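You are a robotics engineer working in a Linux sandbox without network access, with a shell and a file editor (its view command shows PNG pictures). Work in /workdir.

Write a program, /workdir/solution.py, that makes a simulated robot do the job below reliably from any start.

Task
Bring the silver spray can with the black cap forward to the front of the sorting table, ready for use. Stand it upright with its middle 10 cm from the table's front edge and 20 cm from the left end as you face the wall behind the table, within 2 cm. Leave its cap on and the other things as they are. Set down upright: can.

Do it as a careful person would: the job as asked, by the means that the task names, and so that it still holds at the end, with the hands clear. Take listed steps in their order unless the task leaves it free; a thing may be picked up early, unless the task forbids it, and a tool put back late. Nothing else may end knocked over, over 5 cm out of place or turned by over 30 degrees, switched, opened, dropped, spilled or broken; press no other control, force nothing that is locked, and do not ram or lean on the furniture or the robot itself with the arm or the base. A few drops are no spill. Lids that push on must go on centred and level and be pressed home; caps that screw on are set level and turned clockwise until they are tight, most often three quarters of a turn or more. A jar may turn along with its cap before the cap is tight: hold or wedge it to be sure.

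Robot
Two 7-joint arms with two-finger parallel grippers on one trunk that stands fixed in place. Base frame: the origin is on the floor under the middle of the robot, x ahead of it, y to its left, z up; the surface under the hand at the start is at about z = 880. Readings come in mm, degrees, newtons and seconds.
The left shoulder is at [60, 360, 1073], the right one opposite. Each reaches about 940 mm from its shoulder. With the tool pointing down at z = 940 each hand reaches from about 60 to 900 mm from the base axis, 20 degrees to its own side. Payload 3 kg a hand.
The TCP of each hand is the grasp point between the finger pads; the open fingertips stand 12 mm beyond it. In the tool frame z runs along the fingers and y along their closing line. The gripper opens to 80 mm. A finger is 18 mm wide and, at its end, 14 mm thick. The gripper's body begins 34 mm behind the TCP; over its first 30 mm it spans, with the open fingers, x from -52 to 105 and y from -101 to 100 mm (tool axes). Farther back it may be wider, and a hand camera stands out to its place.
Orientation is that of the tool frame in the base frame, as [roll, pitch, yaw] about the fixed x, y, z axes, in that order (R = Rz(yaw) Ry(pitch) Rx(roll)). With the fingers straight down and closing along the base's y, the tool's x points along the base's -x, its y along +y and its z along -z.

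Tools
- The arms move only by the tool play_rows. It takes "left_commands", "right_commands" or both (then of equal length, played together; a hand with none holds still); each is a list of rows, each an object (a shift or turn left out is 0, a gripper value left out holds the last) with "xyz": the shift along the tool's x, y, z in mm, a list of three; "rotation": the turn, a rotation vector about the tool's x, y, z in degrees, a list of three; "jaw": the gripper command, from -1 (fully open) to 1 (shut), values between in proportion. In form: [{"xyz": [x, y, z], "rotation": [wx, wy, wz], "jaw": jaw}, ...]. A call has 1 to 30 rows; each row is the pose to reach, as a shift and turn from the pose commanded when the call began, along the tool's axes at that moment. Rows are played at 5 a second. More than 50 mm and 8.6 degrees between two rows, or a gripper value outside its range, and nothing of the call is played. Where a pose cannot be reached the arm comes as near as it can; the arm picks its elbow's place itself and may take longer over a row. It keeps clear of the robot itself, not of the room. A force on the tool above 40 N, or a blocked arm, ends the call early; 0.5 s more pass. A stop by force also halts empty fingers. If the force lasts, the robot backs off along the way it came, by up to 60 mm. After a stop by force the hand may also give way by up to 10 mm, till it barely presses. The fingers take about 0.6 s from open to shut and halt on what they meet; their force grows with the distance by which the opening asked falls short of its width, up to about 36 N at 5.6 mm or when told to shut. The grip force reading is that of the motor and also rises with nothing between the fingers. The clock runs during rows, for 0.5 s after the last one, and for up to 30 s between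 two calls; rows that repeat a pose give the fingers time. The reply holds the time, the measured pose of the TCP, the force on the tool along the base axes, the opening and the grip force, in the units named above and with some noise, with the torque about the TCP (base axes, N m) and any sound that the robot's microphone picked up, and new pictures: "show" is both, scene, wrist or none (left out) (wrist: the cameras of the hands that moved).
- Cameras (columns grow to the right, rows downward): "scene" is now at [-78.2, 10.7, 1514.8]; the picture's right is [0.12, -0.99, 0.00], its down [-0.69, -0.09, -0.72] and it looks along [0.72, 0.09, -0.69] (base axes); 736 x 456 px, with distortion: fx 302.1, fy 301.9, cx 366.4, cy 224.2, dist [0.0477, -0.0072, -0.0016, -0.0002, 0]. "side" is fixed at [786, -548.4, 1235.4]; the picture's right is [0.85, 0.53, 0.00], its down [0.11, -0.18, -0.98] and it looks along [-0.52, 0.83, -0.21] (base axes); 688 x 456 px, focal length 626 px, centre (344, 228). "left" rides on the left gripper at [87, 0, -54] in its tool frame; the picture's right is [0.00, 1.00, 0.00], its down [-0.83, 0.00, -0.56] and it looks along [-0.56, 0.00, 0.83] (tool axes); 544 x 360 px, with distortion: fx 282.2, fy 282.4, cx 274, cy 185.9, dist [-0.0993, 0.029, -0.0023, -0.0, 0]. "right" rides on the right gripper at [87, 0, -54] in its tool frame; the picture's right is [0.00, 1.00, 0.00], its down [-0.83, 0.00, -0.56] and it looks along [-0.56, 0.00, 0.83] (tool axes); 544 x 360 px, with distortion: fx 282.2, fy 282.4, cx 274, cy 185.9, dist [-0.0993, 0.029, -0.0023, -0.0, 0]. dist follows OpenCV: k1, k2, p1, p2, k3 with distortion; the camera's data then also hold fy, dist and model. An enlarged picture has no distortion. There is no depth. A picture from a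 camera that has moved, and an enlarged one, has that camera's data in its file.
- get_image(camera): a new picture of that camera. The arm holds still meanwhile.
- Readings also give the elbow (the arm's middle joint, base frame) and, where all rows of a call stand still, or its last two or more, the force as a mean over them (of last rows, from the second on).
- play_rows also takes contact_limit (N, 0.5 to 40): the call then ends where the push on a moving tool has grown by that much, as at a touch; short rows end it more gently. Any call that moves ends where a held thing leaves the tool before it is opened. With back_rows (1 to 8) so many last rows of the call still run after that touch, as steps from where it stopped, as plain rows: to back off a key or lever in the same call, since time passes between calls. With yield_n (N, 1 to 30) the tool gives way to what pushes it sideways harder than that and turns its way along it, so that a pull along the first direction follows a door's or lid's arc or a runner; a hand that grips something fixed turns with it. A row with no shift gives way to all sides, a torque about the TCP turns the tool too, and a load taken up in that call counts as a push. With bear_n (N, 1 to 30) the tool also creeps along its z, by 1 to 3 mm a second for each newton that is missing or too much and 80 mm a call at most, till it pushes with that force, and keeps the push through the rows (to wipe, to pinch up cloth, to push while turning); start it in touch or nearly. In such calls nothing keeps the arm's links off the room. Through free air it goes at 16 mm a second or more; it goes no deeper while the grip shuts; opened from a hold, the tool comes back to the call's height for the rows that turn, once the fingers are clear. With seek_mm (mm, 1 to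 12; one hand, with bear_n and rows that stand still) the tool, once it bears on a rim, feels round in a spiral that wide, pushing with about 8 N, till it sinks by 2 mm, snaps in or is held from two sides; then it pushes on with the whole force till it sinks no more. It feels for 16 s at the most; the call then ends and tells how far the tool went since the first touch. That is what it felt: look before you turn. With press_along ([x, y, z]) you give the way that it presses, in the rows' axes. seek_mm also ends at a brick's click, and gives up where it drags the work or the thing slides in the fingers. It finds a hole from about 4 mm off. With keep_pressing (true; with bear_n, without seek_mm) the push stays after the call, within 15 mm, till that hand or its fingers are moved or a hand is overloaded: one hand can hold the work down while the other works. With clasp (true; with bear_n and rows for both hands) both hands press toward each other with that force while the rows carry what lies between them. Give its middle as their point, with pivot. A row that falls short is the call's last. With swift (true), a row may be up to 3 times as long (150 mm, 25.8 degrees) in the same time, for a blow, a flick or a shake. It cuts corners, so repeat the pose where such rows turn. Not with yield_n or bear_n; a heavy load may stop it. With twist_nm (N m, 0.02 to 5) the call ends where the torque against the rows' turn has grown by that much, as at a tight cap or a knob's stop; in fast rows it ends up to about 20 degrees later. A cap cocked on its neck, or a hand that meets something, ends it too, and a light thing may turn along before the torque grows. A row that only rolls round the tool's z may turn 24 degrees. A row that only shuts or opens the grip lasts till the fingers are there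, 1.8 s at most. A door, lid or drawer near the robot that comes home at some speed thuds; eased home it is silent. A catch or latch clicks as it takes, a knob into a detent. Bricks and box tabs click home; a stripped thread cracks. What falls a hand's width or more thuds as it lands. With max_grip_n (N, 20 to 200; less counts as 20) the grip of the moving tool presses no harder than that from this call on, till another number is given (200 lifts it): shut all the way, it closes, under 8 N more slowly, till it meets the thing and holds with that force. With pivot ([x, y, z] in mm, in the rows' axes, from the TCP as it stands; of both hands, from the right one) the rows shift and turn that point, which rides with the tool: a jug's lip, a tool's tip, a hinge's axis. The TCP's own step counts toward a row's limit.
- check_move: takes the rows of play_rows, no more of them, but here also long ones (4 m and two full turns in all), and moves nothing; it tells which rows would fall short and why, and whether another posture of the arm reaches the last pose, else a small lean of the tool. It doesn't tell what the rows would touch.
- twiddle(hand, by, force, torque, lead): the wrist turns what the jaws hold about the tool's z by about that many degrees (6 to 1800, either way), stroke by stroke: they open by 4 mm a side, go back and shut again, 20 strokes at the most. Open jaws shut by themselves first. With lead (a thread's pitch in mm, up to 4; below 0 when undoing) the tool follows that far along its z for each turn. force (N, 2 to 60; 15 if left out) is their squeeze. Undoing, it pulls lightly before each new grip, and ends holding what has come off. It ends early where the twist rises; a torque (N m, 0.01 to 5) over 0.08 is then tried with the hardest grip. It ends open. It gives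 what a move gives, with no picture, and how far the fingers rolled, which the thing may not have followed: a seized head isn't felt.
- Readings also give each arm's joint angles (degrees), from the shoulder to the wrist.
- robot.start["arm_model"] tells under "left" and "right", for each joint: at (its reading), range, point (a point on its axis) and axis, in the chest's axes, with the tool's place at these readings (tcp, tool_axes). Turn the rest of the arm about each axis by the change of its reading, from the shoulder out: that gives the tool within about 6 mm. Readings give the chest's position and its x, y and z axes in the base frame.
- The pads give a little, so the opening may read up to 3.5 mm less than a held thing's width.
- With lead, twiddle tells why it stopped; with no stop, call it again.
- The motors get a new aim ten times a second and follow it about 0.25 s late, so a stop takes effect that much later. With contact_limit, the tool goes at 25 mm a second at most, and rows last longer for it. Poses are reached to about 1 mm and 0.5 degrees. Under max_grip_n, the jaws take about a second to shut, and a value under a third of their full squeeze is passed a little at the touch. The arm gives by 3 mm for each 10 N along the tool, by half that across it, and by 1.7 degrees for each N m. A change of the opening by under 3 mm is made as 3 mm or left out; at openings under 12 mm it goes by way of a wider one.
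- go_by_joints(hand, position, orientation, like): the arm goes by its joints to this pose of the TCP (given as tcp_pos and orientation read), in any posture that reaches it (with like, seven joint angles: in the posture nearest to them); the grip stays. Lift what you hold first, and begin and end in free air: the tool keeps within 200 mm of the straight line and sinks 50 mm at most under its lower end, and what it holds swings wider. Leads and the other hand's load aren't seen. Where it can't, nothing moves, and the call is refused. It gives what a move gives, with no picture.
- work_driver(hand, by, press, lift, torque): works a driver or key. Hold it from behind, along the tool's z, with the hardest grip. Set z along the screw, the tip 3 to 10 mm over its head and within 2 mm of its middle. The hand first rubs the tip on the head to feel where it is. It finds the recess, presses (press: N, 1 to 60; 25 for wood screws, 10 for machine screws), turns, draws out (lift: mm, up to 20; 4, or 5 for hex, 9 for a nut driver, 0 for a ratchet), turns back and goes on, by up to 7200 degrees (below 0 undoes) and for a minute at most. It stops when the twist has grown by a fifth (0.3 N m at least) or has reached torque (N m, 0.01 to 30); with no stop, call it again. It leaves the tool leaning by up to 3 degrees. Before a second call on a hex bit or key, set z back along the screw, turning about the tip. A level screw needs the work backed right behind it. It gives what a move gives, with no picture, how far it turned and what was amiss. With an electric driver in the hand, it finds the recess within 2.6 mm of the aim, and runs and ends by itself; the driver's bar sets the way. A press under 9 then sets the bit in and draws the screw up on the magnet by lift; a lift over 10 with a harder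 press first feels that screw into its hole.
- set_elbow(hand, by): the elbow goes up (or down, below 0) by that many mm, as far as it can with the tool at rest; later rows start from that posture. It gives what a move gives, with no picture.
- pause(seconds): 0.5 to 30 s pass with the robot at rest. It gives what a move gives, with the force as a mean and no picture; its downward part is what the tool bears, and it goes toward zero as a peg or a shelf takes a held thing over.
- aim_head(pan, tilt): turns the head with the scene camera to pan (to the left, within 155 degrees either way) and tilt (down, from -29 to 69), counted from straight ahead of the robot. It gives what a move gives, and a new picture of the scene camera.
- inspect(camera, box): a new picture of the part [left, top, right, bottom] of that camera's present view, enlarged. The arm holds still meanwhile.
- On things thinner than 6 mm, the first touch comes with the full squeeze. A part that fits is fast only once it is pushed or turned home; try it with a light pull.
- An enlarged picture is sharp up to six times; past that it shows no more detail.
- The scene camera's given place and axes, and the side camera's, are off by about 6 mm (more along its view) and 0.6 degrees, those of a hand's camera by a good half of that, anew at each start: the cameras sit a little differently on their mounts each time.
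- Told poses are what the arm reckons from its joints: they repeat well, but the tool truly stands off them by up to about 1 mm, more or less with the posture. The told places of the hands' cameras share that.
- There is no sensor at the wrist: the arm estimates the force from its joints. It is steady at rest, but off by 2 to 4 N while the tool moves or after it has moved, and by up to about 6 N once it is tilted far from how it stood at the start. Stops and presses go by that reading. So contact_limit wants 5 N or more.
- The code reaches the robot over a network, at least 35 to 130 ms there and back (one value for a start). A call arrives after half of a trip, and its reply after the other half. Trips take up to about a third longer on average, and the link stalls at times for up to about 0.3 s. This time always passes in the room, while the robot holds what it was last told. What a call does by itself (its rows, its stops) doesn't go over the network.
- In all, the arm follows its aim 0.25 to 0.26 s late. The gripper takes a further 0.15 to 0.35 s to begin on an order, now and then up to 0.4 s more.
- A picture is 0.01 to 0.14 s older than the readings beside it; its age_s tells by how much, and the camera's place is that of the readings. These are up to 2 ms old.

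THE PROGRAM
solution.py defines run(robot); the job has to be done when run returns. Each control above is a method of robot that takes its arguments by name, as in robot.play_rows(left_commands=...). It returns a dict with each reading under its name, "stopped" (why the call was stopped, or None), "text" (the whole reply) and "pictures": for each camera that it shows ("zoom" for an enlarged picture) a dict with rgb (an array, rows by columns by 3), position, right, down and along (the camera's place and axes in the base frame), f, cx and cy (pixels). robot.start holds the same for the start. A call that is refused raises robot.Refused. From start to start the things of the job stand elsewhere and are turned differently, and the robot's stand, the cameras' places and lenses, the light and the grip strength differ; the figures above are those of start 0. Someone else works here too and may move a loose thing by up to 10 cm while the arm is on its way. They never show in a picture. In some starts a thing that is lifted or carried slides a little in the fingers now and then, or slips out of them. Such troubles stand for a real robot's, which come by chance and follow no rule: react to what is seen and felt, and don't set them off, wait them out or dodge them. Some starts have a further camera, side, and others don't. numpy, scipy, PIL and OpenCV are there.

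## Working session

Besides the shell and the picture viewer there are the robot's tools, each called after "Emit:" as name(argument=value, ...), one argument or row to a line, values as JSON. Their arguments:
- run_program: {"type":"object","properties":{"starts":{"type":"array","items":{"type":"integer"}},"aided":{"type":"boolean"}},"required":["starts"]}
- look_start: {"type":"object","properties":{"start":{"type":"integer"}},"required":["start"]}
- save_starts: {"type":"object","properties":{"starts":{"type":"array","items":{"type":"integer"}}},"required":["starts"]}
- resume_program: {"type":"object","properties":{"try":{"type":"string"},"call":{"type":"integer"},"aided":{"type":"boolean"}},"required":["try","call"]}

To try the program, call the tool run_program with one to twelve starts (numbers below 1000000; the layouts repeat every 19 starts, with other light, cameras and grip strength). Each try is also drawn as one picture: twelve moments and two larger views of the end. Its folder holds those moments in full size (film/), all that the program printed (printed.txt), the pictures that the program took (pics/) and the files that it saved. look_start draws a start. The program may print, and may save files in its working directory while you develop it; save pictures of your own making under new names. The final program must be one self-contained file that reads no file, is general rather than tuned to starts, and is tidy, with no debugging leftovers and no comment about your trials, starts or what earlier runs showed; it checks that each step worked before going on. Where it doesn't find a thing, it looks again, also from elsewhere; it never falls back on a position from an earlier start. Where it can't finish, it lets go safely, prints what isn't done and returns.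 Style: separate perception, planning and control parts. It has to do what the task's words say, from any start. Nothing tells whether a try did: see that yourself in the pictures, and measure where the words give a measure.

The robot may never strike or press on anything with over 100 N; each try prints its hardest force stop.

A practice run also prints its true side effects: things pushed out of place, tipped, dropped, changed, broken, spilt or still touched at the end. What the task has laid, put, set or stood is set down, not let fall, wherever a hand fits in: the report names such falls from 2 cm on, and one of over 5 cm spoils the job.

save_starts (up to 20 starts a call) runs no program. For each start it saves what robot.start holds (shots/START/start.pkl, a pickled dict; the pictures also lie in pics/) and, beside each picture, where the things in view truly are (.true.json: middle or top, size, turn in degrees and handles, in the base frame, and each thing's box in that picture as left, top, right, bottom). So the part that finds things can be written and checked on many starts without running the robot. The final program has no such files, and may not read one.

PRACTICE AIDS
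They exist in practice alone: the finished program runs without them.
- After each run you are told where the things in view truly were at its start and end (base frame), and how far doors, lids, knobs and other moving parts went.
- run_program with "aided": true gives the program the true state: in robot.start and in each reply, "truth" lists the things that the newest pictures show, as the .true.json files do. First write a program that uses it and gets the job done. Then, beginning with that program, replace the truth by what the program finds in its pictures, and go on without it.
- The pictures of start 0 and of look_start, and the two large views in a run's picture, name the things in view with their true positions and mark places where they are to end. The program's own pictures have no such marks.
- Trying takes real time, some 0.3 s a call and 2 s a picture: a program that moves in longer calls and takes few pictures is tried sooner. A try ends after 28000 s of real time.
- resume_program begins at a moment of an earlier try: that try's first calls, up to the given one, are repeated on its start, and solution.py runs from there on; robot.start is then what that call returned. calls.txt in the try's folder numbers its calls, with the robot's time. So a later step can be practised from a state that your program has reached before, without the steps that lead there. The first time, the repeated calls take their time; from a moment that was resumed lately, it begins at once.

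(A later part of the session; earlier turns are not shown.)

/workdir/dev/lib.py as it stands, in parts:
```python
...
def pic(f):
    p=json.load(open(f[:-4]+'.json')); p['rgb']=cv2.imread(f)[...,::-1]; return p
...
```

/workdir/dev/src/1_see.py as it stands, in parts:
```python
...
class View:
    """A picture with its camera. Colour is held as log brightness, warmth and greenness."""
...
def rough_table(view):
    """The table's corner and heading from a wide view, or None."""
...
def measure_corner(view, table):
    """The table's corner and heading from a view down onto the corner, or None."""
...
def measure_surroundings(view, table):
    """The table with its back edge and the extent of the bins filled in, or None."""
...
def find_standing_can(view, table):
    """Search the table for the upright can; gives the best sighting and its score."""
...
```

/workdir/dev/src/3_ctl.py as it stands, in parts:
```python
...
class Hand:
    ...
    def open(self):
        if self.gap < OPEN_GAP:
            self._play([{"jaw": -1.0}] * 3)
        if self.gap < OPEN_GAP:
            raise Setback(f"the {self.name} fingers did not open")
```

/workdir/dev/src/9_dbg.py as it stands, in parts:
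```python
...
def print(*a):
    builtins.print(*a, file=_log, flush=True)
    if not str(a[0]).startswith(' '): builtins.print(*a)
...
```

Emit:
run_program(
  starts=[5001,5002,5003,5004,5005,5006,5007,5008,5009,5010,5011,5012],
  aided=false,
)

```text
start 5001: the program ran to its end; ended at 72 s after 61 calls; force stops 0; side effects: none; picture: runs/015_start5001/film.png
truly, at the start (base frame, mm): capped cleaner can middle [815.0, 74.0, 962.0], turned -18.0 degrees; sorting table top [610.0, -500.0, 880.0], turned 180.0 degrees; parts bin middle [730.0, -380.0, 950.0], turned -90.0 degrees; tied video cable middle [420.0, -260.0, 889.0], turned -100.0 degrees; laptop battery middle [410.0, -500.0, 890.0], turned -75.0 degrees; can cap middle [815.0, 74.0, 1063.0], turned -18.0 degrees
truly, at the end (base frame, mm): capped cleaner can middle [388.0, -2.0, 962.0], turned -14.0 degrees; sorting table top [610.0, -500.0, 880.0], turned 180.0 degrees; laptop battery middle [410.0, -500.0, 890.0], turned -75.0 degrees; tied video cable middle [420.0, -260.0, 889.0], turned -100.0 degrees
Done: the can stands 3 mm from its place, with its cap on.

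start 5002: the program ran to its end; ended at 88 s after 70 calls; force stops 0; side effects: none; picture: runs/015_start5002/film.png
truly, at the start (base frame, mm): capped cleaner can middle [550.0, 73.0, 962.0], turned -20.0 degrees; sorting table top [660.0, -500.0, 880.0], turned 180.0 degrees; can cap middle [550.0, 73.0, 1063.0], turned -20.0 degrees; tied video cable middle [408.0, -220.0, 889.0], turned -100.0 degrees; parts bin middle [780.0, -380.0, 950.0], turned -90.0 degrees; laptop battery middle [460.0, -500.0, 890.0], turned -75.0 degrees
truly, at the end (base frame, mm): capped cleaner can middle [440.0, -1.0, 962.0], turned -23.0 degrees; sorting table top [660.0, -500.0, 880.0], turned 180.0 degrees; laptop battery middle [460.0, -500.0, 890.0], turned -75.0 degrees
Setback: the can has slid in the fingers.
Done: the can stands 0 mm from its place, with its cap on.

start 5003: the program ran to its end; ended at 80 s after 68 calls; force stops 0; side effects: none; picture: runs/015_start5003/film.png
truly, at the start (base frame, mm): capped cleaner can middle [927.0, -21.0, 962.0], turned -168.0 degrees; tied video cable middle [470.0, -130.0, 889.0], turned -100.0 degrees; laptop battery middle [460.0, -500.0, 890.0], turned -75.0 degrees; parts bin middle [780.0, -380.0, 950.0], turned -90.0 degrees; can cap middle [927.0, -21.0, 1063.0], turned -168.0 degrees
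truly, at the end (base frame, mm): capped cleaner can middle [436.0, -1.0, 962.0], turned -167.0 degrees; laptop battery middle [460.0, -500.0, 890.0], turned -75.0 degrees
Done: the can stands 1 mm from its place, with its cap on.

start 5004: the program ran to its end; ended at 54 s after 46 calls; force stops 0; side effects: none; picture: runs/015_start5004/film.png
truly, at the start (base frame, mm): capped cleaner can middle [490.0, 38.0, 962.0], turned 135.0 degrees; sorting table top [610.0, -550.0, 880.0], turned -180.0 degrees; can cap middle [490.0, 38.0, 1063.0], turned 135.0 degrees; parts bin middle [730.0, -430.0, 950.0], turned -90.0 degrees; tied video cable middle [420.0, -240.0, 889.0], turned -100.0 degrees; laptop battery middle [410.0, -550.0, 890.0], turned -75.0 degrees
truly, at the end (base frame, mm): capped cleaner can middle [387.0, -49.0, 962.0], turned 135.0 degrees; laptop battery middle [410.0, -550.0, 890.0], turned -75.0 degrees
Done: the can stands 3 mm from its place, with its cap on.

start 5005: the program ran to its end; ended at 56 s after 47 calls; force stops 0; side effects: none; picture: runs/015_start5005/film.png
truly, at the start (base frame, mm): capped cleaner can middle [484.0, -156.0, 962.0], turned -70.0 degrees; can cap middle [484.0, -156.0, 1063.0], turned -70.0 degrees; tied video cable middle [420.0, -290.0, 889.0], turned -100.0 degrees; parts bin middle [730.0, -380.0, 950.0], turned -90.0 degrees; laptop battery middle [410.0, -500.0, 890.0], turned -75.0 degrees
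truly, at the end (base frame, mm): capped cleaner can middle [391.0, -2.0, 962.0], turned -55.0 degrees; laptop battery middle [410.0, -500.0, 890.0], turned -75.0 degrees; tied video cable middle [420.0, -290.0, 889.0], turned -100.0 degrees
Done: the can stands 0 mm from its place, with its cap on.

start 5006: the program ran to its end; ended at 66 s after 56 calls; force stops 0; side effects: none; picture: runs/015_start5006/film.png
truly, at the start (base frame, mm): capped cleaner can middle [787.0, 104.0, 962.0], turned 132.0 degrees; sorting table top [660.0, -450.0, 880.0], turned -180.0 degrees; can cap middle [787.0, 104.0, 1063.0], turned 132.0 degrees; parts bin middle [780.0, -330.0, 950.0], turned -90.0 degrees; tied video cable middle [412.0, -170.0, 889.0], turned -100.0 degrees
truly, at the end (base frame, mm): capped cleaner can middle [435.0, 51.0, 962.0], turned 147.0 degrees; laptop battery middle [460.0, -450.0, 890.0], turned -75.0 degrees
Done: the can stands 1 mm from its place, with its cap on.

start 5007: the program ran to its end; ended at 97 s after 79 calls; force stops 0; side effects: none; picture: runs/015_start5007/film.png
truly, at the start (base frame, mm): capped cleaner can middle [712.0, 7.0, 962.0], turned -22.0 degrees; can cap middle [712.0, 7.0, 1063.0], turned -22.0 degrees; tied video cable middle [420.0, -143.0, 889.0], turned -100.0 degrees; parts bin middle [730.0, -380.0, 950.0], turned -90.0 degrees
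truly, at the end (base frame, mm): capped cleaner can middle [390.0, -1.0, 962.0], turned -23.0 degrees; laptop battery middle [410.0, -500.0, 890.0], turned -75.0 degrees
Setback: the can has slid in the fingers.
Done: the can stands 1 mm from its place, with its cap on.

start 5008: the program ran to its end; ended at 92 s after 79 calls; force stops 0; side effects: none; picture: runs/015_start5008/film.png
truly, at the start (base frame, mm): capped cleaner can middle [703.0, -58.0, 962.0], turned 23.0 degrees; sorting table top [610.0, -450.0, 880.0], turned 180.0 degrees; can cap middle [703.0, -58.0, 1063.0], turned 23.0 degrees; tied video cable middle [420.0, -107.0, 889.0], turned -100.0 degrees; parts bin middle [730.0, -330.0, 950.0], turned -90.0 degrees; laptop battery middle [410.0, -450.0, 890.0], turned -75.0 degrees
truly, at the end (base frame, mm): capped cleaner can middle [386.0, 46.0, 962.0], turned -30.0 degrees; sorting table top [610.0, -450.0, 880.0], turned 180.0 degrees; laptop battery middle [410.0, -450.0, 890.0], turned -75.0 degrees
Setback: the can has slid in the fingers.
Done: the can stands 2 mm from its place, with its cap on.

start 5009: the program ran to its end; ended at 63 s after 52 calls; force stops 0; side effects: none; picture: runs/015_start5009/film.png
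truly, at the start (base frame, mm): capped cleaner can middle [622.0, 46.0, 962.0], turned 4.0 degrees; sorting table top [610.0, -500.0, 880.0], turned 180.0 degrees; can cap middle [622.0, 46.0, 1063.0], turned 4.0 degrees; tied video cable middle [420.0, -120.0, 889.0], turned -100.0 degrees; parts bin middle [730.0, -380.0, 950.0], turned -90.0 degrees; laptop battery middle [410.0, -500.0, 890.0], turned -75.0 degrees
truly, at the end (base frame, mm): capped cleaner can middle [387.0, -4.0, 962.0], turned 4.0 degrees; sorting table top [610.0, -500.0, 880.0], turned 180.0 degrees; laptop battery middle [410.0, -500.0, 890.0], turned -75.0 degrees
Done: the can stands 1 mm from its place, with its cap on.

start 5010: the program ran to its end; ended at 64 s after 55 calls; force stops 0; side effects: none; picture: runs/015_start5010/film.png
truly, at the start (base frame, mm): capped cleaner can middle [706.0, -165.0, 962.0], turned 139.0 degrees; sorting table top [610.0, -500.0, 880.0], turned -180.0 degrees; can cap middle [706.0, -165.0, 1063.0], turned 139.0 degrees; tied video cable middle [420.0, -304.0, 889.0], turned -100.0 degrees; laptop battery middle [410.0, -500.0, 890.0], turned -75.0 degrees; parts bin middle [730.0, -380.0, 950.0], turned -90.0 degrees
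truly, at the end (base frame, mm): capped cleaner can middle [389.0, 1.0, 962.0], turned 109.0 degrees; sorting table top [610.0, -500.0, 880.0], turned -180.0 degrees; laptop battery middle [410.0, -500.0, 890.0], turned -75.0 degrees; tied video cable middle [420.0, -304.0, 889.0], turned -100.0 degrees
Done: the can stands 1 mm from its place, with its cap on.

start 5011: the program ran to its end; ended at 54 s after 47 calls; force stops 0; side effects: none; picture: runs/015_start5011/film.png
truly, at the start (base frame, mm): capped cleaner can middle [463.0, 117.0, 962.0], turned -115.0 degrees; can cap middle [463.0, 117.0, 1063.0], turned -115.0 degrees; tied video cable middle [315.0, -220.0, 889.0], turned -100.0 degrees; parts bin middle [680.0, -380.0, 950.0], turned -90.0 degrees
truly, at the end (base frame, mm): capped cleaner can middle [340.0, 1.0, 962.0], turned -114.0 degrees; laptop battery middle [360.0, -500.0, 890.0], turned -75.0 degrees
Done: the can stands 1 mm from its place, with its cap on.

start 5012: the program ran to its end; ended at 50 s after 43 calls; force stops 0; side effects: none; picture: runs/015_start5012/film.png
truly, at the start (base frame, mm): capped cleaner can middle [451.0, 17.0, 962.0], turned -173.0 degrees; sorting table top [610.0, -500.0, 880.0], turned 180.0 degrees; can cap middle [451.0, 17.0, 1063.0], turned -173.0 degrees; tied video cable middle [350.0, -220.0, 889.0], turned -100.0 degrees; parts bin middle [730.0, -380.0, 950.0], turned -90.0 degrees; laptop battery middle [410.0, -500.0, 890.0], turned -75.0 degrees
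truly, at the end (base frame, mm): capped cleaner can middle [388.0, -3.0, 962.0], turned -173.0 degrees; sorting table top [610.0, -500.0, 880.0], turned 180.0 degrees; laptop battery middle [410.0, -500.0, 890.0], turned -75.0 degrees
Done: the can stands 3 mm from its place, with its cap on.
```

View /workdir/runs/015_start5008/film.png

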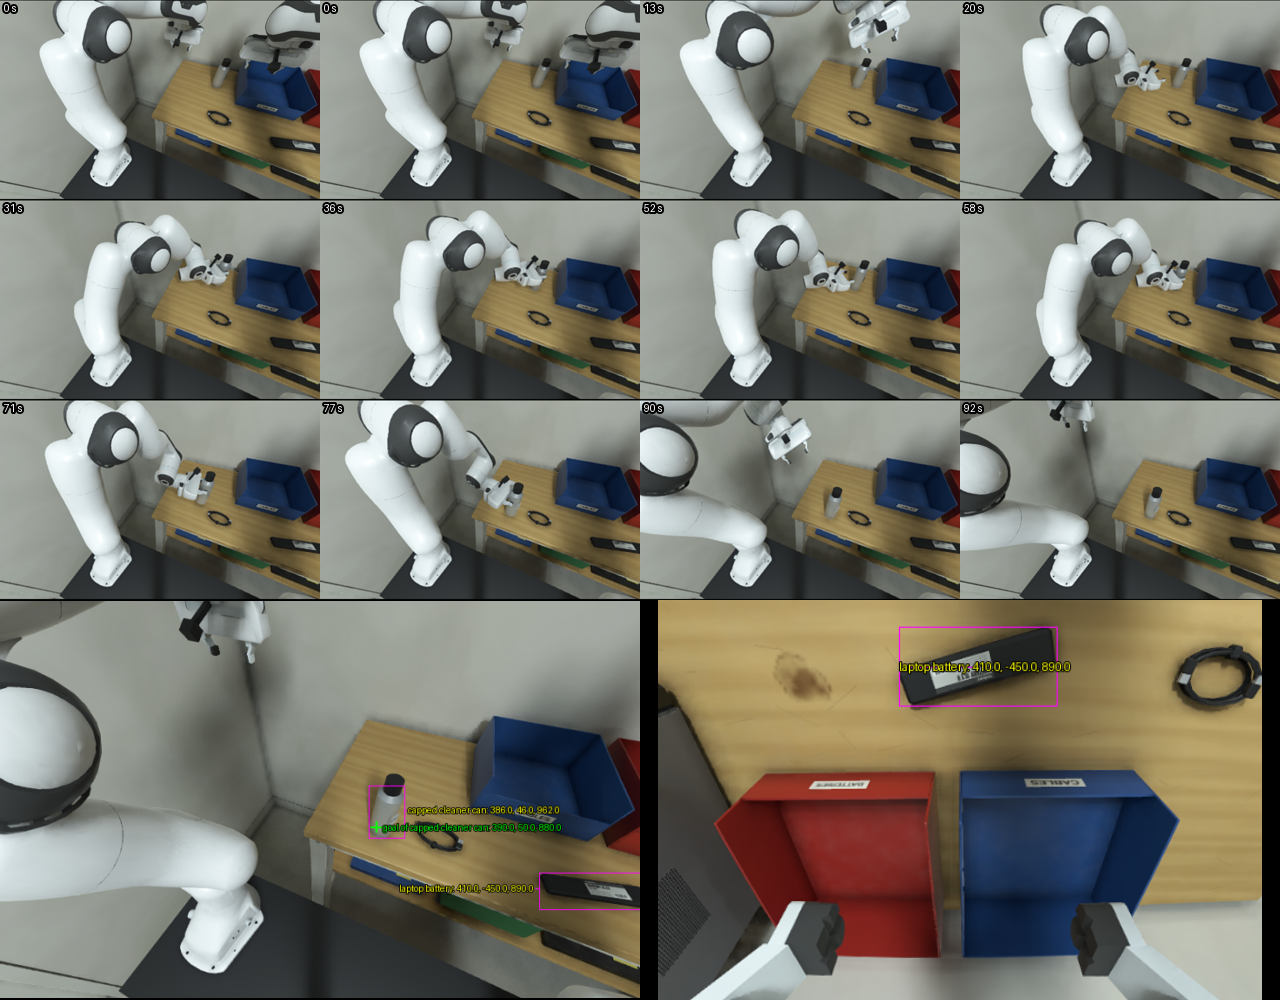

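Emit:
run_program(
  starts=[5013,5014,5015,5016,5017,5018,5019,5020,5021,5022,5023,5024],
  aided=false,
)

```text
start 5013: the program ran to its end; ended at 126 s after 111 calls; force stops 0; side effects: none; picture: runs/016_start5013/film.png
truly, at the start (base frame, mm): capped cleaner can middle [876.0, -48.0, 962.0], turned -77.0 degrees; sorting table top [610.0, -500.0, 880.0], turned 180.0 degrees; parts bin middle [730.0, -380.0, 950.0], turned -90.0 degrees; tied video cable middle [420.0, -302.0, 889.0], turned -100.0 degrees; can cap middle [876.0, -48.0, 1063.0], turned -77.0 degrees; laptop battery middle [410.0, -500.0, 890.0], turned -75.0 degrees
truly, at the end (base frame, mm): capped cleaner can middle [390.0, -2.0, 962.0], turned -78.0 degrees; sorting table top [610.0, -500.0, 880.0], turned 180.0 degrees; laptop battery middle [410.0, -500.0, 890.0], turned -75.0 degrees; tied video cable middle [420.0, -302.0, 889.0], turned -100.0 degrees
Setback: the can has slid in the fingers.
Setback: the can has slid in the fingers.
Done: the can stands 4 mm from its place, with its cap on.

start 5014: the program ran to its end; ended at 62 s after 52 calls; force stops 0; side effects: none; picture: runs/016_start5014/film.png
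truly, at the start (base frame, mm): capped cleaner can middle [591.0, -211.0, 962.0], turned -146.0 degrees; sorting table top [660.0, -550.0, 880.0], turned 180.0 degrees; can cap middle [591.0, -211.0, 1063.0], turned -146.0 degrees; tied video cable middle [392.0, -270.0, 889.0], turned -100.0 degrees; laptop battery middle [460.0, -550.0, 890.0], turned -75.0 degrees; parts bin middle [780.0, -430.0, 950.0], turned -90.0 degrees
truly, at the end (base frame, mm): capped cleaner can middle [443.0, -52.0, 962.0], turned -146.0 degrees; sorting table top [660.0, -550.0, 880.0], turned 180.0 degrees; laptop battery middle [460.0, -550.0, 890.0], turned -75.0 degrees; tied video cable middle [392.0, -270.0, 889.0], turned -100.0 degrees
Done: the can stands 2 mm from its place, with its cap on.

start 5015: the program ran to its end; ended at 67 s after 59 calls; force stops 0; side effects: none; picture: runs/016_start5015/film.png
truly, at the start (base frame, mm): capped cleaner can middle [755.0, -212.0, 962.0], turned 94.0 degrees; tied video cable middle [470.0, -181.0, 889.0], turned -100.0 degrees; laptop battery middle [460.0, -550.0, 890.0], turned -75.0 degrees; can cap middle [755.0, -212.0, 1063.0], turned 94.0 degrees; parts bin middle [780.0, -430.0, 950.0], turned -90.0 degrees
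truly, at the end (base frame, mm): capped cleaner can middle [442.0, -49.0, 962.0], turned 79.0 degrees; laptop battery middle [460.0, -550.0, 890.0], turned -75.0 degrees
Done: the can stands 2 mm from its place, with its cap on.

start 5016: the program ran to its end; ended at 56 s after 45 calls; force stops 0; side effects: none; picture: runs/016_start5016/film.png
truly, at the start (base frame, mm): capped cleaner can middle [520.0, 29.0, 962.0], turned -82.0 degrees; sorting table top [660.0, -500.0, 880.0], turned 180.0 degrees; can cap middle [520.0, 29.0, 1063.0], turned -82.0 degrees; tied video cable middle [470.0, -253.0, 889.0], turned -100.0 degrees
truly, at the end (base frame, mm): capped cleaner can middle [436.0, -2.0, 962.0], turned -81.0 degrees; sorting table top [660.0, -500.0, 880.0], turned 180.0 degrees; laptop battery middle [460.0, -500.0, 890.0], turned -75.0 degrees; tied video cable middle [470.0, -253.0, 889.0], turned -100.0 degrees
Done: the can stands 2 mm from its place, with its cap on.

start 5017: the program ran to its end; ended at 60 s after 51 calls; force stops 0; side effects: none; picture: runs/016_start5017/film.png
truly, at the start (base frame, mm): capped cleaner can middle [651.0, 23.0, 962.0], turned -1.0 degrees; can cap middle [651.0, 23.0, 1063.0], turned -1.0 degrees; tied video cable middle [452.0, -270.0, 889.0], turned -100.0 degrees; parts bin middle [730.0, -430.0, 950.0], turned -90.0 degrees; laptop battery middle [410.0, -550.0, 890.0], turned -75.0 degrees
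truly, at the end (base frame, mm): capped cleaner can middle [396.0, -48.0, 962.0], turned -1.0 degrees; laptop battery middle [410.0, -550.0, 890.0], turned -75.0 degrees; tied video cable middle [452.0, -270.0, 889.0], turned -100.0 degrees
Setback: the can has slid in the fingers.
Done: the can stands 8 mm from its place, with its cap on.

start 5018: the program ran to its end; ended at 77 s after 65 calls; force stops 0; side effects: none; picture: runs/016_start5018/film.png
truly, at the start (base frame, mm): capped cleaner can middle [799.0, -159.0, 962.0], turned -113.0 degrees; tied video cable middle [370.0, -298.0, 889.0], turned -100.0 degrees; parts bin middle [680.0, -380.0, 950.0], turned -90.0 degrees; can cap middle [799.0, -159.0, 1063.0], turned -113.0 degrees; laptop battery middle [360.0, -500.0, 890.0], turned -75.0 degrees
truly, at the end (base frame, mm): capped cleaner can middle [338.0, -1.0, 962.0], turned 177.0 degrees; sorting table top [560.0, -500.0, 880.0], turned 180.0 degrees; laptop battery middle [360.0, -500.0, 890.0], turned -75.0 degrees; tied video cable middle [370.0, -298.0, 889.0], turned -100.0 degrees
Done: the can stands 2 mm from its place, with its cap on.

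start 5019: the program ran to its end; ended at 56 s after 45 calls; force stops 0; side effects: none; picture: runs/016_start5019/film.png
truly, at the start (base frame, mm): capped cleaner can middle [451.0, -18.0, 962.0], turned -148.0 degrees; can cap middle [451.0, -18.0, 1063.0], turned -148.0 degrees; tied video cable middle [420.0, -179.0, 889.0], turned -100.0 degrees; parts bin middle [730.0, -430.0, 950.0], turned -90.0 degrees; laptop battery middle [410.0, -550.0, 890.0], turned -75.0 degrees
truly, at the end (base frame, mm): capped cleaner can middle [389.0, -52.0, 962.0], turned -148.0 degrees; laptop battery middle [410.0, -550.0, 890.0], turned -75.0 degrees
Done: the can stands 3 mm from its place, with its cap on.

start 5020: the program ran to its end; ended at 179 s after 155 calls; force stops 0; side effects: none; picture: runs/016_start5020/film.png
truly, at the start (base frame, mm): capped cleaner can middle [815.0, 74.0, 962.0], turned -18.0 degrees; sorting table top [610.0, -500.0, 880.0], turned 180.0 degrees; tied video cable middle [420.0, -260.0, 889.0], turned -100.0 degrees; can cap middle [815.0, 74.0, 1063.0], turned -18.0 degrees; parts bin middle [730.0, -380.0, 950.0], turned -90.0 degrees; laptop battery middle [410.0, -500.0, 890.0], turned -75.0 degrees
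truly, at the end (base frame, mm): capped cleaner can middle [391.0, -2.0, 962.0], turned -9.0 degrees; sorting table top [610.0, -500.0, 880.0], turned 180.0 degrees; laptop battery middle [410.0, -500.0, 890.0], turned -75.0 degrees; tied video cable middle [420.0, -260.0, 889.0], turned -100.0 degrees
Setback: the can has slid in the fingers.
Setback: the can has slid in the fingers.
Setback: the can has slid in the fingers.
Setback: the can has slid in the fingers.
Done: the can stands 4 mm from its place, with its cap on.

start 5021: the program ran to its end; ended at 60 s after 48 calls; force stops 0; side effects: none; picture: runs/016_start5021/film.png
truly, at the start (base frame, mm): capped cleaner can middle [550.0, 73.0, 962.0], turned -20.0 degrees; can cap middle [550.0, 73.0, 1063.0], turned -20.0 degrees; tied video cable middle [408.0, -220.0, 889.0], turned -100.0 degrees; parts bin middle [780.0, -380.0, 950.0], turned -90.0 degrees; laptop battery middle [460.0, -500.0, 890.0], turned -75.0 degrees
truly, at the end (base frame, mm): capped cleaner can middle [438.0, 1.0, 962.0], turned -20.0 degrees; laptop battery middle [460.0, -500.0, 890.0], turned -75.0 degrees
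Done: the can stands 2 mm from its place, with its cap on.

start 5022: the program ran to its end; ended at 85 s after 70 calls; force stops 0; side effects: none; picture: runs/016_start5022/film.png
truly, at the start (base frame, mm): capped cleaner can middle [927.0, -21.0, 962.0], turned -168.0 degrees; tied video cable middle [470.0, -130.0, 889.0], turned -100.0 degrees; parts bin middle [780.0, -380.0, 950.0], turned -90.0 degrees; laptop battery middle [460.0, -500.0, 890.0], turned -75.0 degrees
truly, at the end (base frame, mm): capped cleaner can middle [439.0, -3.0, 962.0], turned -171.0 degrees; laptop battery middle [460.0, -500.0, 890.0], turned -75.0 degrees
Done: the can stands 3 mm from its place, with its cap on.

start 5023: the program ran to its end; ended at 84 s after 71 calls; force stops 0; side effects: none; picture: runs/016_start5023/film.png
truly, at the start (base frame, mm): capped cleaner can middle [490.0, 38.0, 962.0], turned 135.0 degrees; sorting table top [610.0, -550.0, 880.0], turned -180.0 degrees; can cap middle [490.0, 38.0, 1063.0], turned 135.0 degrees; tied video cable middle [420.0, -240.0, 889.0], turned -100.0 degrees; parts bin middle [730.0, -430.0, 950.0], turned -90.0 degrees; laptop battery middle [410.0, -550.0, 890.0], turned -75.0 degrees
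truly, at the end (base frame, mm): capped cleaner can middle [388.0, -51.0, 962.0], turned 132.0 degrees; laptop battery middle [410.0, -550.0, 890.0], turned -75.0 degrees
Setback: the can has slid in the fingers.
Done: the can stands 3 mm from its place, with its cap on.

start 5024: the program ran to its end; ended at 61 s after 51 calls; force stops 0; side effects: none; picture: runs/016_start5024/film.png
truly, at the start (base frame, mm): capped cleaner can middle [484.0, -156.0, 962.0], turned -70.0 degrees; sorting table top [610.0, -500.0, 880.0], turned -180.0 degrees; can cap middle [484.0, -156.0, 1063.0], turned -70.0 degrees; parts bin middle [730.0, -380.0, 950.0], turned -90.0 degrees; tied video cable middle [420.0, -290.0, 889.0], turned -100.0 degrees; laptop battery middle [410.0, -500.0, 890.0], turned -75.0 degrees
truly, at the end (base frame, mm): capped cleaner can middle [389.0, -2.0, 962.0], turned -55.0 degrees; sorting table top [610.0, -500.0, 880.0], turned -180.0 degrees; laptop battery middle [410.0, -500.0, 890.0], turned -75.0 degrees; tied video cable middle [420.0, -290.0, 889.0], turned -100.0 degrees
Setback: the can is not where it was seen before.
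Done: the can stands 0 mm from its place, with its cap on.
```

View /workdir/runs/016_start5024/film.png

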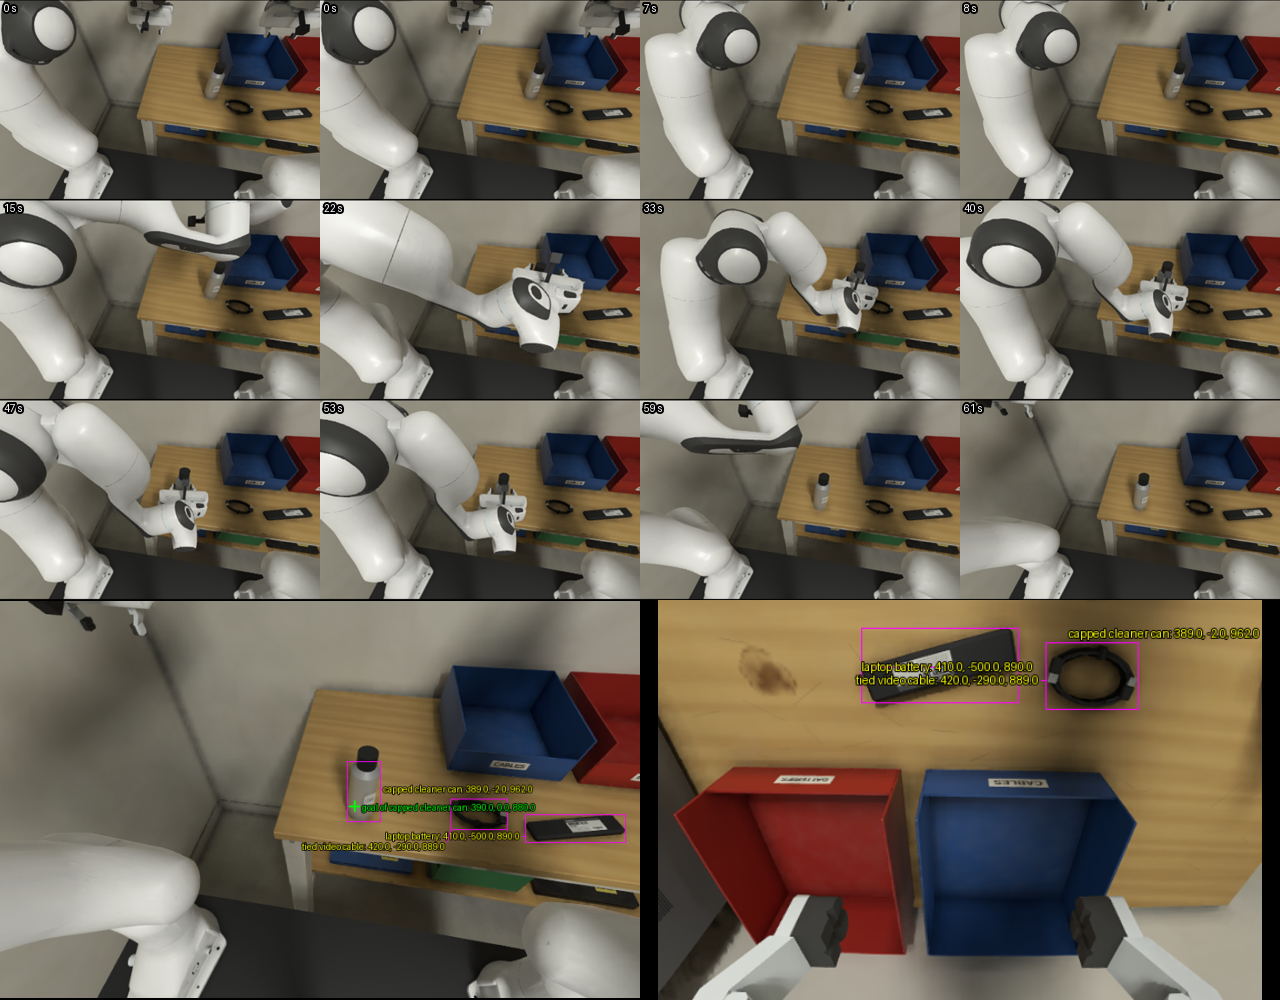

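```bash
cd /workdir/runs/016_start5024; cut -c1-170 calls.txt | head -60; ls pics | head -60; cat /workdir/dev/mont.py; cat /workdir/dev/lib.py
```

```text
1 0.2 s get_image
2 2.4 s go_by_joints
3 3.4 s play_rows
4 5.0 s go_by_joints
5 5.1 s get_image
6 7.2 s go_by_joints
7 7.2 s get_image
8 7.3 s get_image
9 7.8 s get_image
10 14.6 s go_by_joints
11 16.5 s go_by_joints
12 16.5 s get_image
13 16.7 s get_image
14 22.2 s go_by_joints
15 22.3 s get_image
16 25.0 s play_rows
17 25.0 s get_image
18 26.5 s play_rows
19 26.5 s get_image
20 28.0 s play_rows
21 28.1 s get_image
22 29.3 s play_rows
23 29.4 s get_image
24 30.6 s play_rows
25 30.7 s get_image
26 31.7 s play_rows
27 31.8 s get_image
28 33.4 s play_rows
29 33.5 s get_image
30 35.4 s play_rows
31 35.5 s get_image
32 37.7 s play_rows
33 37.8 s get_image
34 40.0 s play_rows
35 40.0 s get_image
36 42.2 s play_rows
37 42.3 s get_image
38 44.5 s play_rows
39 44.6 s get_image
40 46.8 s play_rows
41 46.9 s get_image
42 48.5 s play_rows
43 48.5 s get_image
44 49.8 s play_rows
45 51.4 s play_rows
46 53.0 s play_rows
47 55.1 s play_rows
48 57.1 s play_rows
49 57.2 s get_image
50 59.4 s go_by_joints
51 61.0 s go_by_joints
000_left.json
000_left.png
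000_right.json
000_right.png
000_scene.json
000_scene.png
000_side.json
000_side.png
001_scene.json
001_scene.png
005_left.json
005_left.png
008_left.json
008_left.png
009_left.json
009_left.png
010_scene.json
010_scene.png
014_left.json
014_left.png
015_left.json
015_left.png
018_left.json
018_left.png
020_left.json
020_left.png
022_left.json
022_left.png
025_left.json
025_left.png
027_left.json
027_left.png
029_left.json
029_left.png
031_left.json
031_left.png
034_left.json
034_left.png
036_left.json
036_left.png
038_left.json
038_left.png
041_left.json
041_left.png
043_left.json
043_left.png
045_left.json
045_left.png
048_left.json
048_left.png
050_left.json
050_left.png
057_left.json
057_left.png
import sys,cv2,numpy as np
out,cols,w=sys.argv[1],int(sys.argv[2]),int(sys.argv[3]); ims=[]
for f in sys.argv[4:]:
    im=cv2.imread(f); s=min(w/im.shape[1],w*.662/im.shape[0]); im=cv2.resize(im,None,fx=s,fy=s,interpolation=cv2.INTER_AREA)
    c=np.zeros((int(w*.662)+1,w+1,3),np.uint8); c[:im.shape[0],:im.shape[1]]=im
    cv2.putText(c,'/'.join(f.split('/')[-3::2])[:-4],(3,14),0,.45,(0,255,255),1); ims.append(c)
while len(ims)%cols: ims.append(ims[0]*0)
cv2.imwrite(out,np.vstack([np.hstack(ims[i:i+cols]) for i in range(0,len(ims),cols)]))
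exec(''.join(open('/workdir/dev/src/'+f).read() for f in('0_head.py','1_see.py','2_plan.py')))
from truth import load
import time,json,glob,os,re
np.set_printoptions(precision=1,suppress=True,linewidth=200)
def tool(d,h): return Pose(np.array(d[h+'_tcp_pos']),Rotation.from_euler('xyz',d[h+'_orientation'],degrees=True).as_matrix())
def pic(f):
    p=json.load(open(f[:-4]+'.json')); p['rgb']=cv2.imread(f)[...,::-1]; return p
def px(v,X):
    l=(np.atleast_2d(X)-v.pos)@v.axes.T
    return cv2.projectPoints(l.astype(float),np.zeros(3),np.zeros(3),np.array([[v.focal[0],0,v.centre[0]],[0,v.focal[1],v.centre[1]],[0,0,1]]),v.dist)[0][:,0]
```

```bash
cd /workdir/dev; P=/workdir/runs/016_start5024/pics; python3 mont.py /tmp/m.png 3 520 $P/005_left.png $P/008_left.png $P/009_left.png $P/010_scene.png $P/014_left.png $P/015_left.png $P/018_left.png $P/020_left.png $P/022_left.png
cat > t5024.py <<'E'
exec(open('lib.py').read())
P='/workdir/runs/016_start5024/pics/'
v=View(pic(P+'001_scene.png')); rough=rough_table(v); t=measure_corner(View(pic(P+'005_left.png')),rough); t=measure_surroundings(View(pic(P+'008_left.png')),t); print(t)
for f in ('009_left','010_scene','014_left','015_left','018_left'):
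    v=View(pic(P+f+'.png')); print(f,v.pos,find_standing_can(v,t))
E
python3 t5024.py
```

```text
Table(corner=array([285.1, 195.1, 880. ]), heading=np.float64(0.011822366033628023), depth=np.float64(635.9852941176471), bins_front=np.float64(277.0), bins_left=np.float64(-433.0))
009_left [ 492.7  -20.1 1324.3] (Can(foot=array([ 481.8, -158.9,  880. ]), axis=array([0., 0., 1.])), np.float64(0.2754710233829791))
010_scene [ -85.6   12.7 1503.8] (Can(foot=array([ 470.4, -162. ,  880. ]), axis=array([0., 0., 1.])), np.float64(0.7472207234094458))
014_left [ 266.3 -128.1 1262.5] (Can(foot=array([ 488. , -152.1,  880. ]), axis=array([0., 0., 1.])), np.float64(0.7617287219865093))
015_left [ 266.6 -127.8 1262.5] (Can(foot=array([ 488., -152.,  880.]), axis=array([0., 0., 1.])), np.float64(0.7626721265580676))
018_left [ 281.9 -120.  1261.7] (Can(foot=array([ 487.8, -152.1,  880. ]), axis=array([0., 0., 1.])), np.float64(0.7473736143907618))
```

View /tmp/m.png

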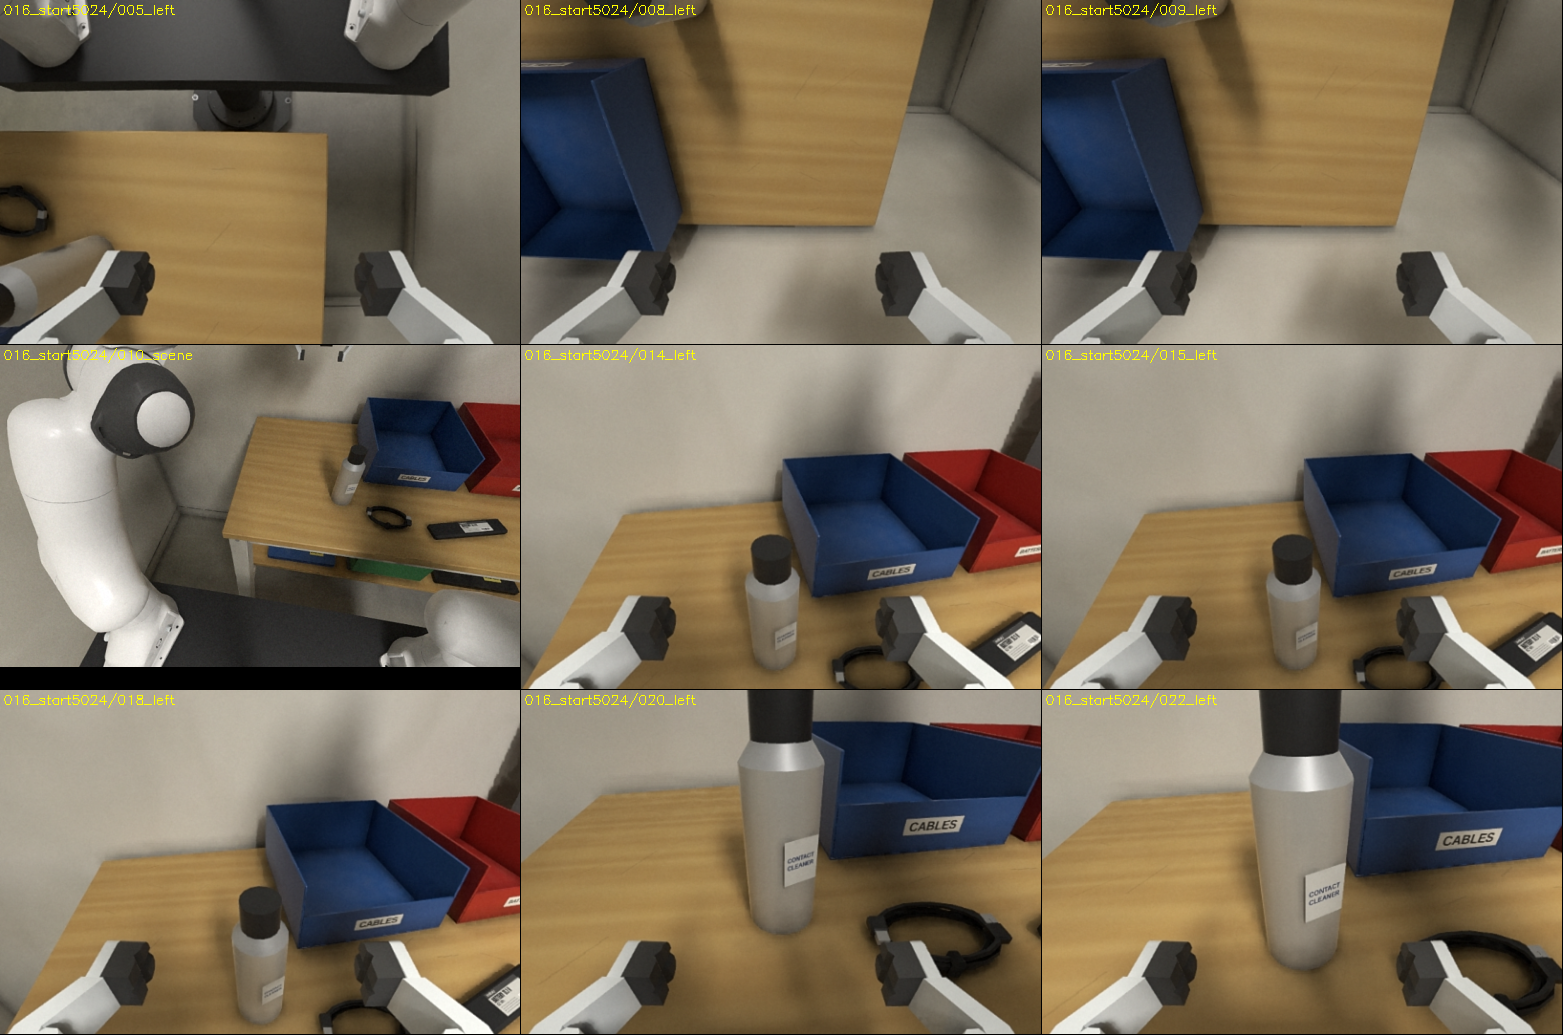

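Emit:
run_program(
  starts=[73101,184202,295303,306404,417505,528606,639707,740808,851909,962010,123456,654321],
  aided=false,
)

```text
start 73101: the program ran to its end; ended at 56 s after 48 calls; force stops 0; side effects: none; picture: runs/017_start73101/film.png
truly, at the start (base frame, mm): capped cleaner can middle [484.0, -156.0, 962.0], turned -70.0 degrees; sorting table top [610.0, -500.0, 880.0], turned -180.0 degrees; can cap middle [484.0, -156.0, 1063.0], turned -70.0 degrees; tied video cable middle [420.0, -290.0, 889.0], turned -100.0 degrees; parts bin middle [730.0, -380.0, 950.0], turned -90.0 degrees; laptop battery middle [410.0, -500.0, 890.0], turned -75.0 degrees; parts bin middle [730.0, -710.0, 950.0], turned -90.0 degrees
truly, at the end (base frame, mm): capped cleaner can middle [391.0, 0.0, 962.0], turned -70.0 degrees; sorting table top [610.0, -500.0, 880.0], turned -180.0 degrees; laptop battery middle [410.0, -500.0, 890.0], turned -75.0 degrees; tied video cable middle [420.0, -290.0, 889.0], turned -100.0 degrees
Done: the can stands 1 mm from its place, with its cap on.

start 184202: the program ran to its end; ended at 163 s after 136 calls; force stops 0; side effects: none; picture: runs/017_start184202/film.png
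truly, at the start (base frame, mm): capped cleaner can middle [876.0, -48.0, 962.0], turned -77.0 degrees; sorting table top [610.0, -500.0, 880.0], turned 180.0 degrees; parts bin middle [730.0, -380.0, 950.0], turned -90.0 degrees; tied video cable middle [420.0, -302.0, 889.0], turned -100.0 degrees; can cap middle [876.0, -48.0, 1063.0], turned -77.0 degrees; laptop battery middle [410.0, -500.0, 890.0], turned -75.0 degrees
truly, at the end (base frame, mm): capped cleaner can middle [392.0, -1.0, 962.0], turned -85.0 degrees; sorting table top [610.0, -500.0, 880.0], turned 180.0 degrees; laptop battery middle [410.0, -500.0, 890.0], turned -75.0 degrees; tied video cable middle [420.0, -302.0, 889.0], turned -100.0 degrees
Setback: the can has slid in the fingers.
Setback: the can has slid in the fingers.
Setback: the can has slid in the fingers.
Done: the can stands 2 mm from its place, with its cap on.

start 295303: the program ran to its end; ended at 55 s after 46 calls; force stops 0; side effects: none; picture: runs/017_start295303/film.png
truly, at the start (base frame, mm): capped cleaner can middle [550.0, 73.0, 962.0], turned -20.0 degrees; sorting table top [660.0, -500.0, 880.0], turned 180.0 degrees; can cap middle [550.0, 73.0, 1063.0], turned -20.0 degrees; tied video cable middle [408.0, -220.0, 889.0], turned -100.0 degrees; parts bin middle [780.0, -380.0, 950.0], turned -90.0 degrees; laptop battery middle [460.0, -500.0, 890.0], turned -75.0 degrees
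truly, at the end (base frame, mm): capped cleaner can middle [437.0, -1.0, 962.0], turned -20.0 degrees; sorting table top [660.0, -500.0, 880.0], turned 180.0 degrees; laptop battery middle [460.0, -500.0, 890.0], turned -75.0 degrees
Done: the can stands 2 mm from its place, with its cap on.

start 306404: the program ran to its end; ended at 62 s after 55 calls; force stops 0; side effects: none; picture: runs/017_start306404/film.png
truly, at the start (base frame, mm): capped cleaner can middle [712.0, 7.0, 962.0], turned -22.0 degrees; tied video cable middle [420.0, -143.0, 889.0], turned -100.0 degrees; can cap middle [712.0, 7.0, 1063.0], turned -22.0 degrees; parts bin middle [730.0, -380.0, 950.0], turned -90.0 degrees; laptop battery middle [410.0, -500.0, 890.0], turned -75.0 degrees
truly, at the end (base frame, mm): capped cleaner can middle [397.0, 2.0, 962.0], turned -22.0 degrees; laptop battery middle [410.0, -500.0, 890.0], turned -75.0 degrees
Done: the can stands 6 mm from its place, with its cap on.

start 417505: the program ran to its end; ended at 70 s after 58 calls; force stops 0; side effects: none; picture: runs/017_start417505/film.png
truly, at the start (base frame, mm): capped cleaner can middle [755.0, -212.0, 962.0], turned 94.0 degrees; can cap middle [755.0, -212.0, 1063.0], turned 94.0 degrees; tied video cable middle [470.0, -181.0, 889.0], turned -100.0 degrees; parts bin middle [780.0, -430.0, 950.0], turned -90.0 degrees; laptop battery middle [460.0, -550.0, 890.0], turned -75.0 degrees
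truly, at the end (base frame, mm): capped cleaner can middle [435.0, -55.0, 962.0], turned 79.0 degrees; laptop battery middle [460.0, -550.0, 890.0], turned -75.0 degrees
Done: the can stands 4 mm from its place, with its cap on.

start 528606: the program ran to its end; ended at 57 s after 47 calls; force stops 0; side effects: none; picture: runs/017_start528606/film.png
truly, at the start (base frame, mm): capped cleaner can middle [490.0, 38.0, 962.0], turned 135.0 degrees; can cap middle [490.0, 38.0, 1063.0], turned 135.0 degrees; tied video cable middle [420.0, -240.0, 889.0], turned -100.0 degrees; parts bin middle [730.0, -430.0, 950.0], turned -90.0 degrees
truly, at the end (base frame, mm): capped cleaner can middle [388.0, -52.0, 962.0], turned 135.0 degrees; laptop battery middle [410.0, -550.0, 890.0], turned -75.0 degrees
Done: the can stands 2 mm from its place, with its cap on.

start 639707: the program ran to its end; ended at 50 s after 43 calls; force stops 0; side effects: none; picture: runs/017_start639707/film.png
truly, at the start (base frame, mm): capped cleaner can middle [451.0, 17.0, 962.0], turned -173.0 degrees; sorting table top [610.0, -500.0, 880.0], turned 180.0 degrees; parts bin middle [730.0, -380.0, 950.0], turned -90.0 degrees; can cap middle [451.0, 17.0, 1063.0], turned -173.0 degrees; tied video cable middle [350.0, -220.0, 889.0], turned -100.0 degrees; laptop battery middle [410.0, -500.0, 890.0], turned -75.0 degrees
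truly, at the end (base frame, mm): capped cleaner can middle [392.0, 2.0, 962.0], turned -172.0 degrees; laptop battery middle [410.0, -500.0, 890.0], turned -75.0 degrees
Done: the can stands 4 mm from its place, with its cap on.

start 740808: the program ran to its end; ended at 145 s after 123 calls; force stops 0; side effects: none; picture: runs/017_start740808/film.png
truly, at the start (base frame, mm): capped cleaner can middle [591.0, -211.0, 962.0], turned -146.0 degrees; sorting table top [660.0, -550.0, 880.0], turned -180.0 degrees; can cap middle [591.0, -211.0, 1063.0], turned -146.0 degrees; tied video cable middle [392.0, -270.0, 889.0], turned -100.0 degrees; laptop battery middle [460.0, -550.0, 890.0], turned -75.0 degrees; parts bin middle [780.0, -430.0, 950.0], turned -90.0 degrees
truly, at the end (base frame, mm): capped cleaner can middle [435.0, -50.0, 962.0], turned -143.0 degrees; sorting table top [660.0, -550.0, 880.0], turned -180.0 degrees; laptop battery middle [460.0, -550.0, 890.0], turned -75.0 degrees; tied video cable middle [392.0, -270.0, 889.0], turned -100.0 degrees
Setback: the can has slid in the fingers.
Setback: the can has slid in the fingers.
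Setback: the can has slid in the fingers.
Done: the can stands 0 mm from its place, with its cap on.

start 851909: the program ran to its end; ended at 186 s after 162 calls; force stops 0; side effects: none; picture: runs/017_start851909/film.png
truly, at the start (base frame, mm): capped cleaner can middle [927.0, -21.0, 962.0], turned -168.0 degrees; sorting table top [660.0, -500.0, 880.0], turned 180.0 degrees; tied video cable middle [470.0, -130.0, 889.0], turned -100.0 degrees; parts bin middle [780.0, -380.0, 950.0], turned -90.0 degrees; laptop battery middle [460.0, -500.0, 890.0], turned -75.0 degrees
truly, at the end (base frame, mm): capped cleaner can middle [444.0, -2.0, 962.0], turned -169.0 degrees; sorting table top [660.0, -500.0, 880.0], turned 180.0 degrees; laptop battery middle [460.0, -500.0, 890.0], turned -75.0 degrees
Setback: the can has slid in the fingers.
Setback: the can has slid in the fingers.
Setback: the can has slid in the fingers.
Setback: the can has slid in the fingers.
Done: the can stands 7 mm from its place, with its cap on.

start 962010: the program ran to its end; ended at 75 s after 65 calls; force stops 0; side effects: none; picture: runs/017_start962010/film.png
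truly, at the start (base frame, mm): capped cleaner can middle [799.0, -159.0, 962.0], turned -113.0 degrees; tied video cable middle [370.0, -298.0, 889.0], turned -100.0 degrees; laptop battery middle [360.0, -500.0, 890.0], turned -75.0 degrees; parts bin middle [680.0, -380.0, 950.0], turned -90.0 degrees; can cap middle [799.0, -159.0, 1063.0], turned -113.0 degrees
truly, at the end (base frame, mm): capped cleaner can middle [337.0, -2.0, 962.0], turned 178.0 degrees; sorting table top [560.0, -500.0, 880.0], turned -180.0 degrees; laptop battery middle [360.0, -500.0, 890.0], turned -75.0 degrees; tied video cable middle [370.0, -298.0, 889.0], turned -100.0 degrees
Done: the can stands 3 mm from its place, with its cap on.

start 123456: the program ran to its end; ended at 67 s after 55 calls; force stops 0; side effects: none; picture: runs/017_start123456/film.png
truly, at the start (base frame, mm): capped cleaner can middle [706.0, -165.0, 962.0], turned 139.0 degrees; can cap middle [706.0, -165.0, 1063.0], turned 139.0 degrees; tied video cable middle [420.0, -304.0, 889.0], turned -100.0 degrees; laptop battery middle [410.0, -500.0, 890.0], turned -75.0 degrees; parts bin middle [730.0, -380.0, 950.0], turned -90.0 degrees
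truly, at the end (base frame, mm): capped cleaner can middle [382.0, -6.0, 962.0], turned 108.0 degrees; laptop battery middle [410.0, -500.0, 890.0], turned -75.0 degrees; tied video cable middle [420.0, -304.0, 889.0], turned -100.0 degrees
Setback: the left hand fell short of its aim.
Done: the can stands 6 mm from its place, with its cap on.

start 654321: the program ran to its end; ended at 70 s after 58 calls; force stops 0; side effects: none; picture: runs/017_start654321/film.png
truly, at the start (base frame, mm): capped cleaner can middle [755.0, -212.0, 962.0], turned 94.0 degrees; can cap middle [755.0, -212.0, 1063.0], turned 94.0 degrees; laptop battery middle [460.0, -550.0, 890.0], turned -75.0 degrees; tied video cable middle [470.0, -181.0, 889.0], turned -100.0 degrees; parts bin middle [780.0, -430.0, 950.0], turned -90.0 degrees
truly, at the end (base frame, mm): capped cleaner can middle [444.0, -52.0, 962.0], turned 79.0 degrees; laptop battery middle [460.0, -550.0, 890.0], turned -75.0 degrees
Done: the can stands 3 mm from its place, with its cap on.
```

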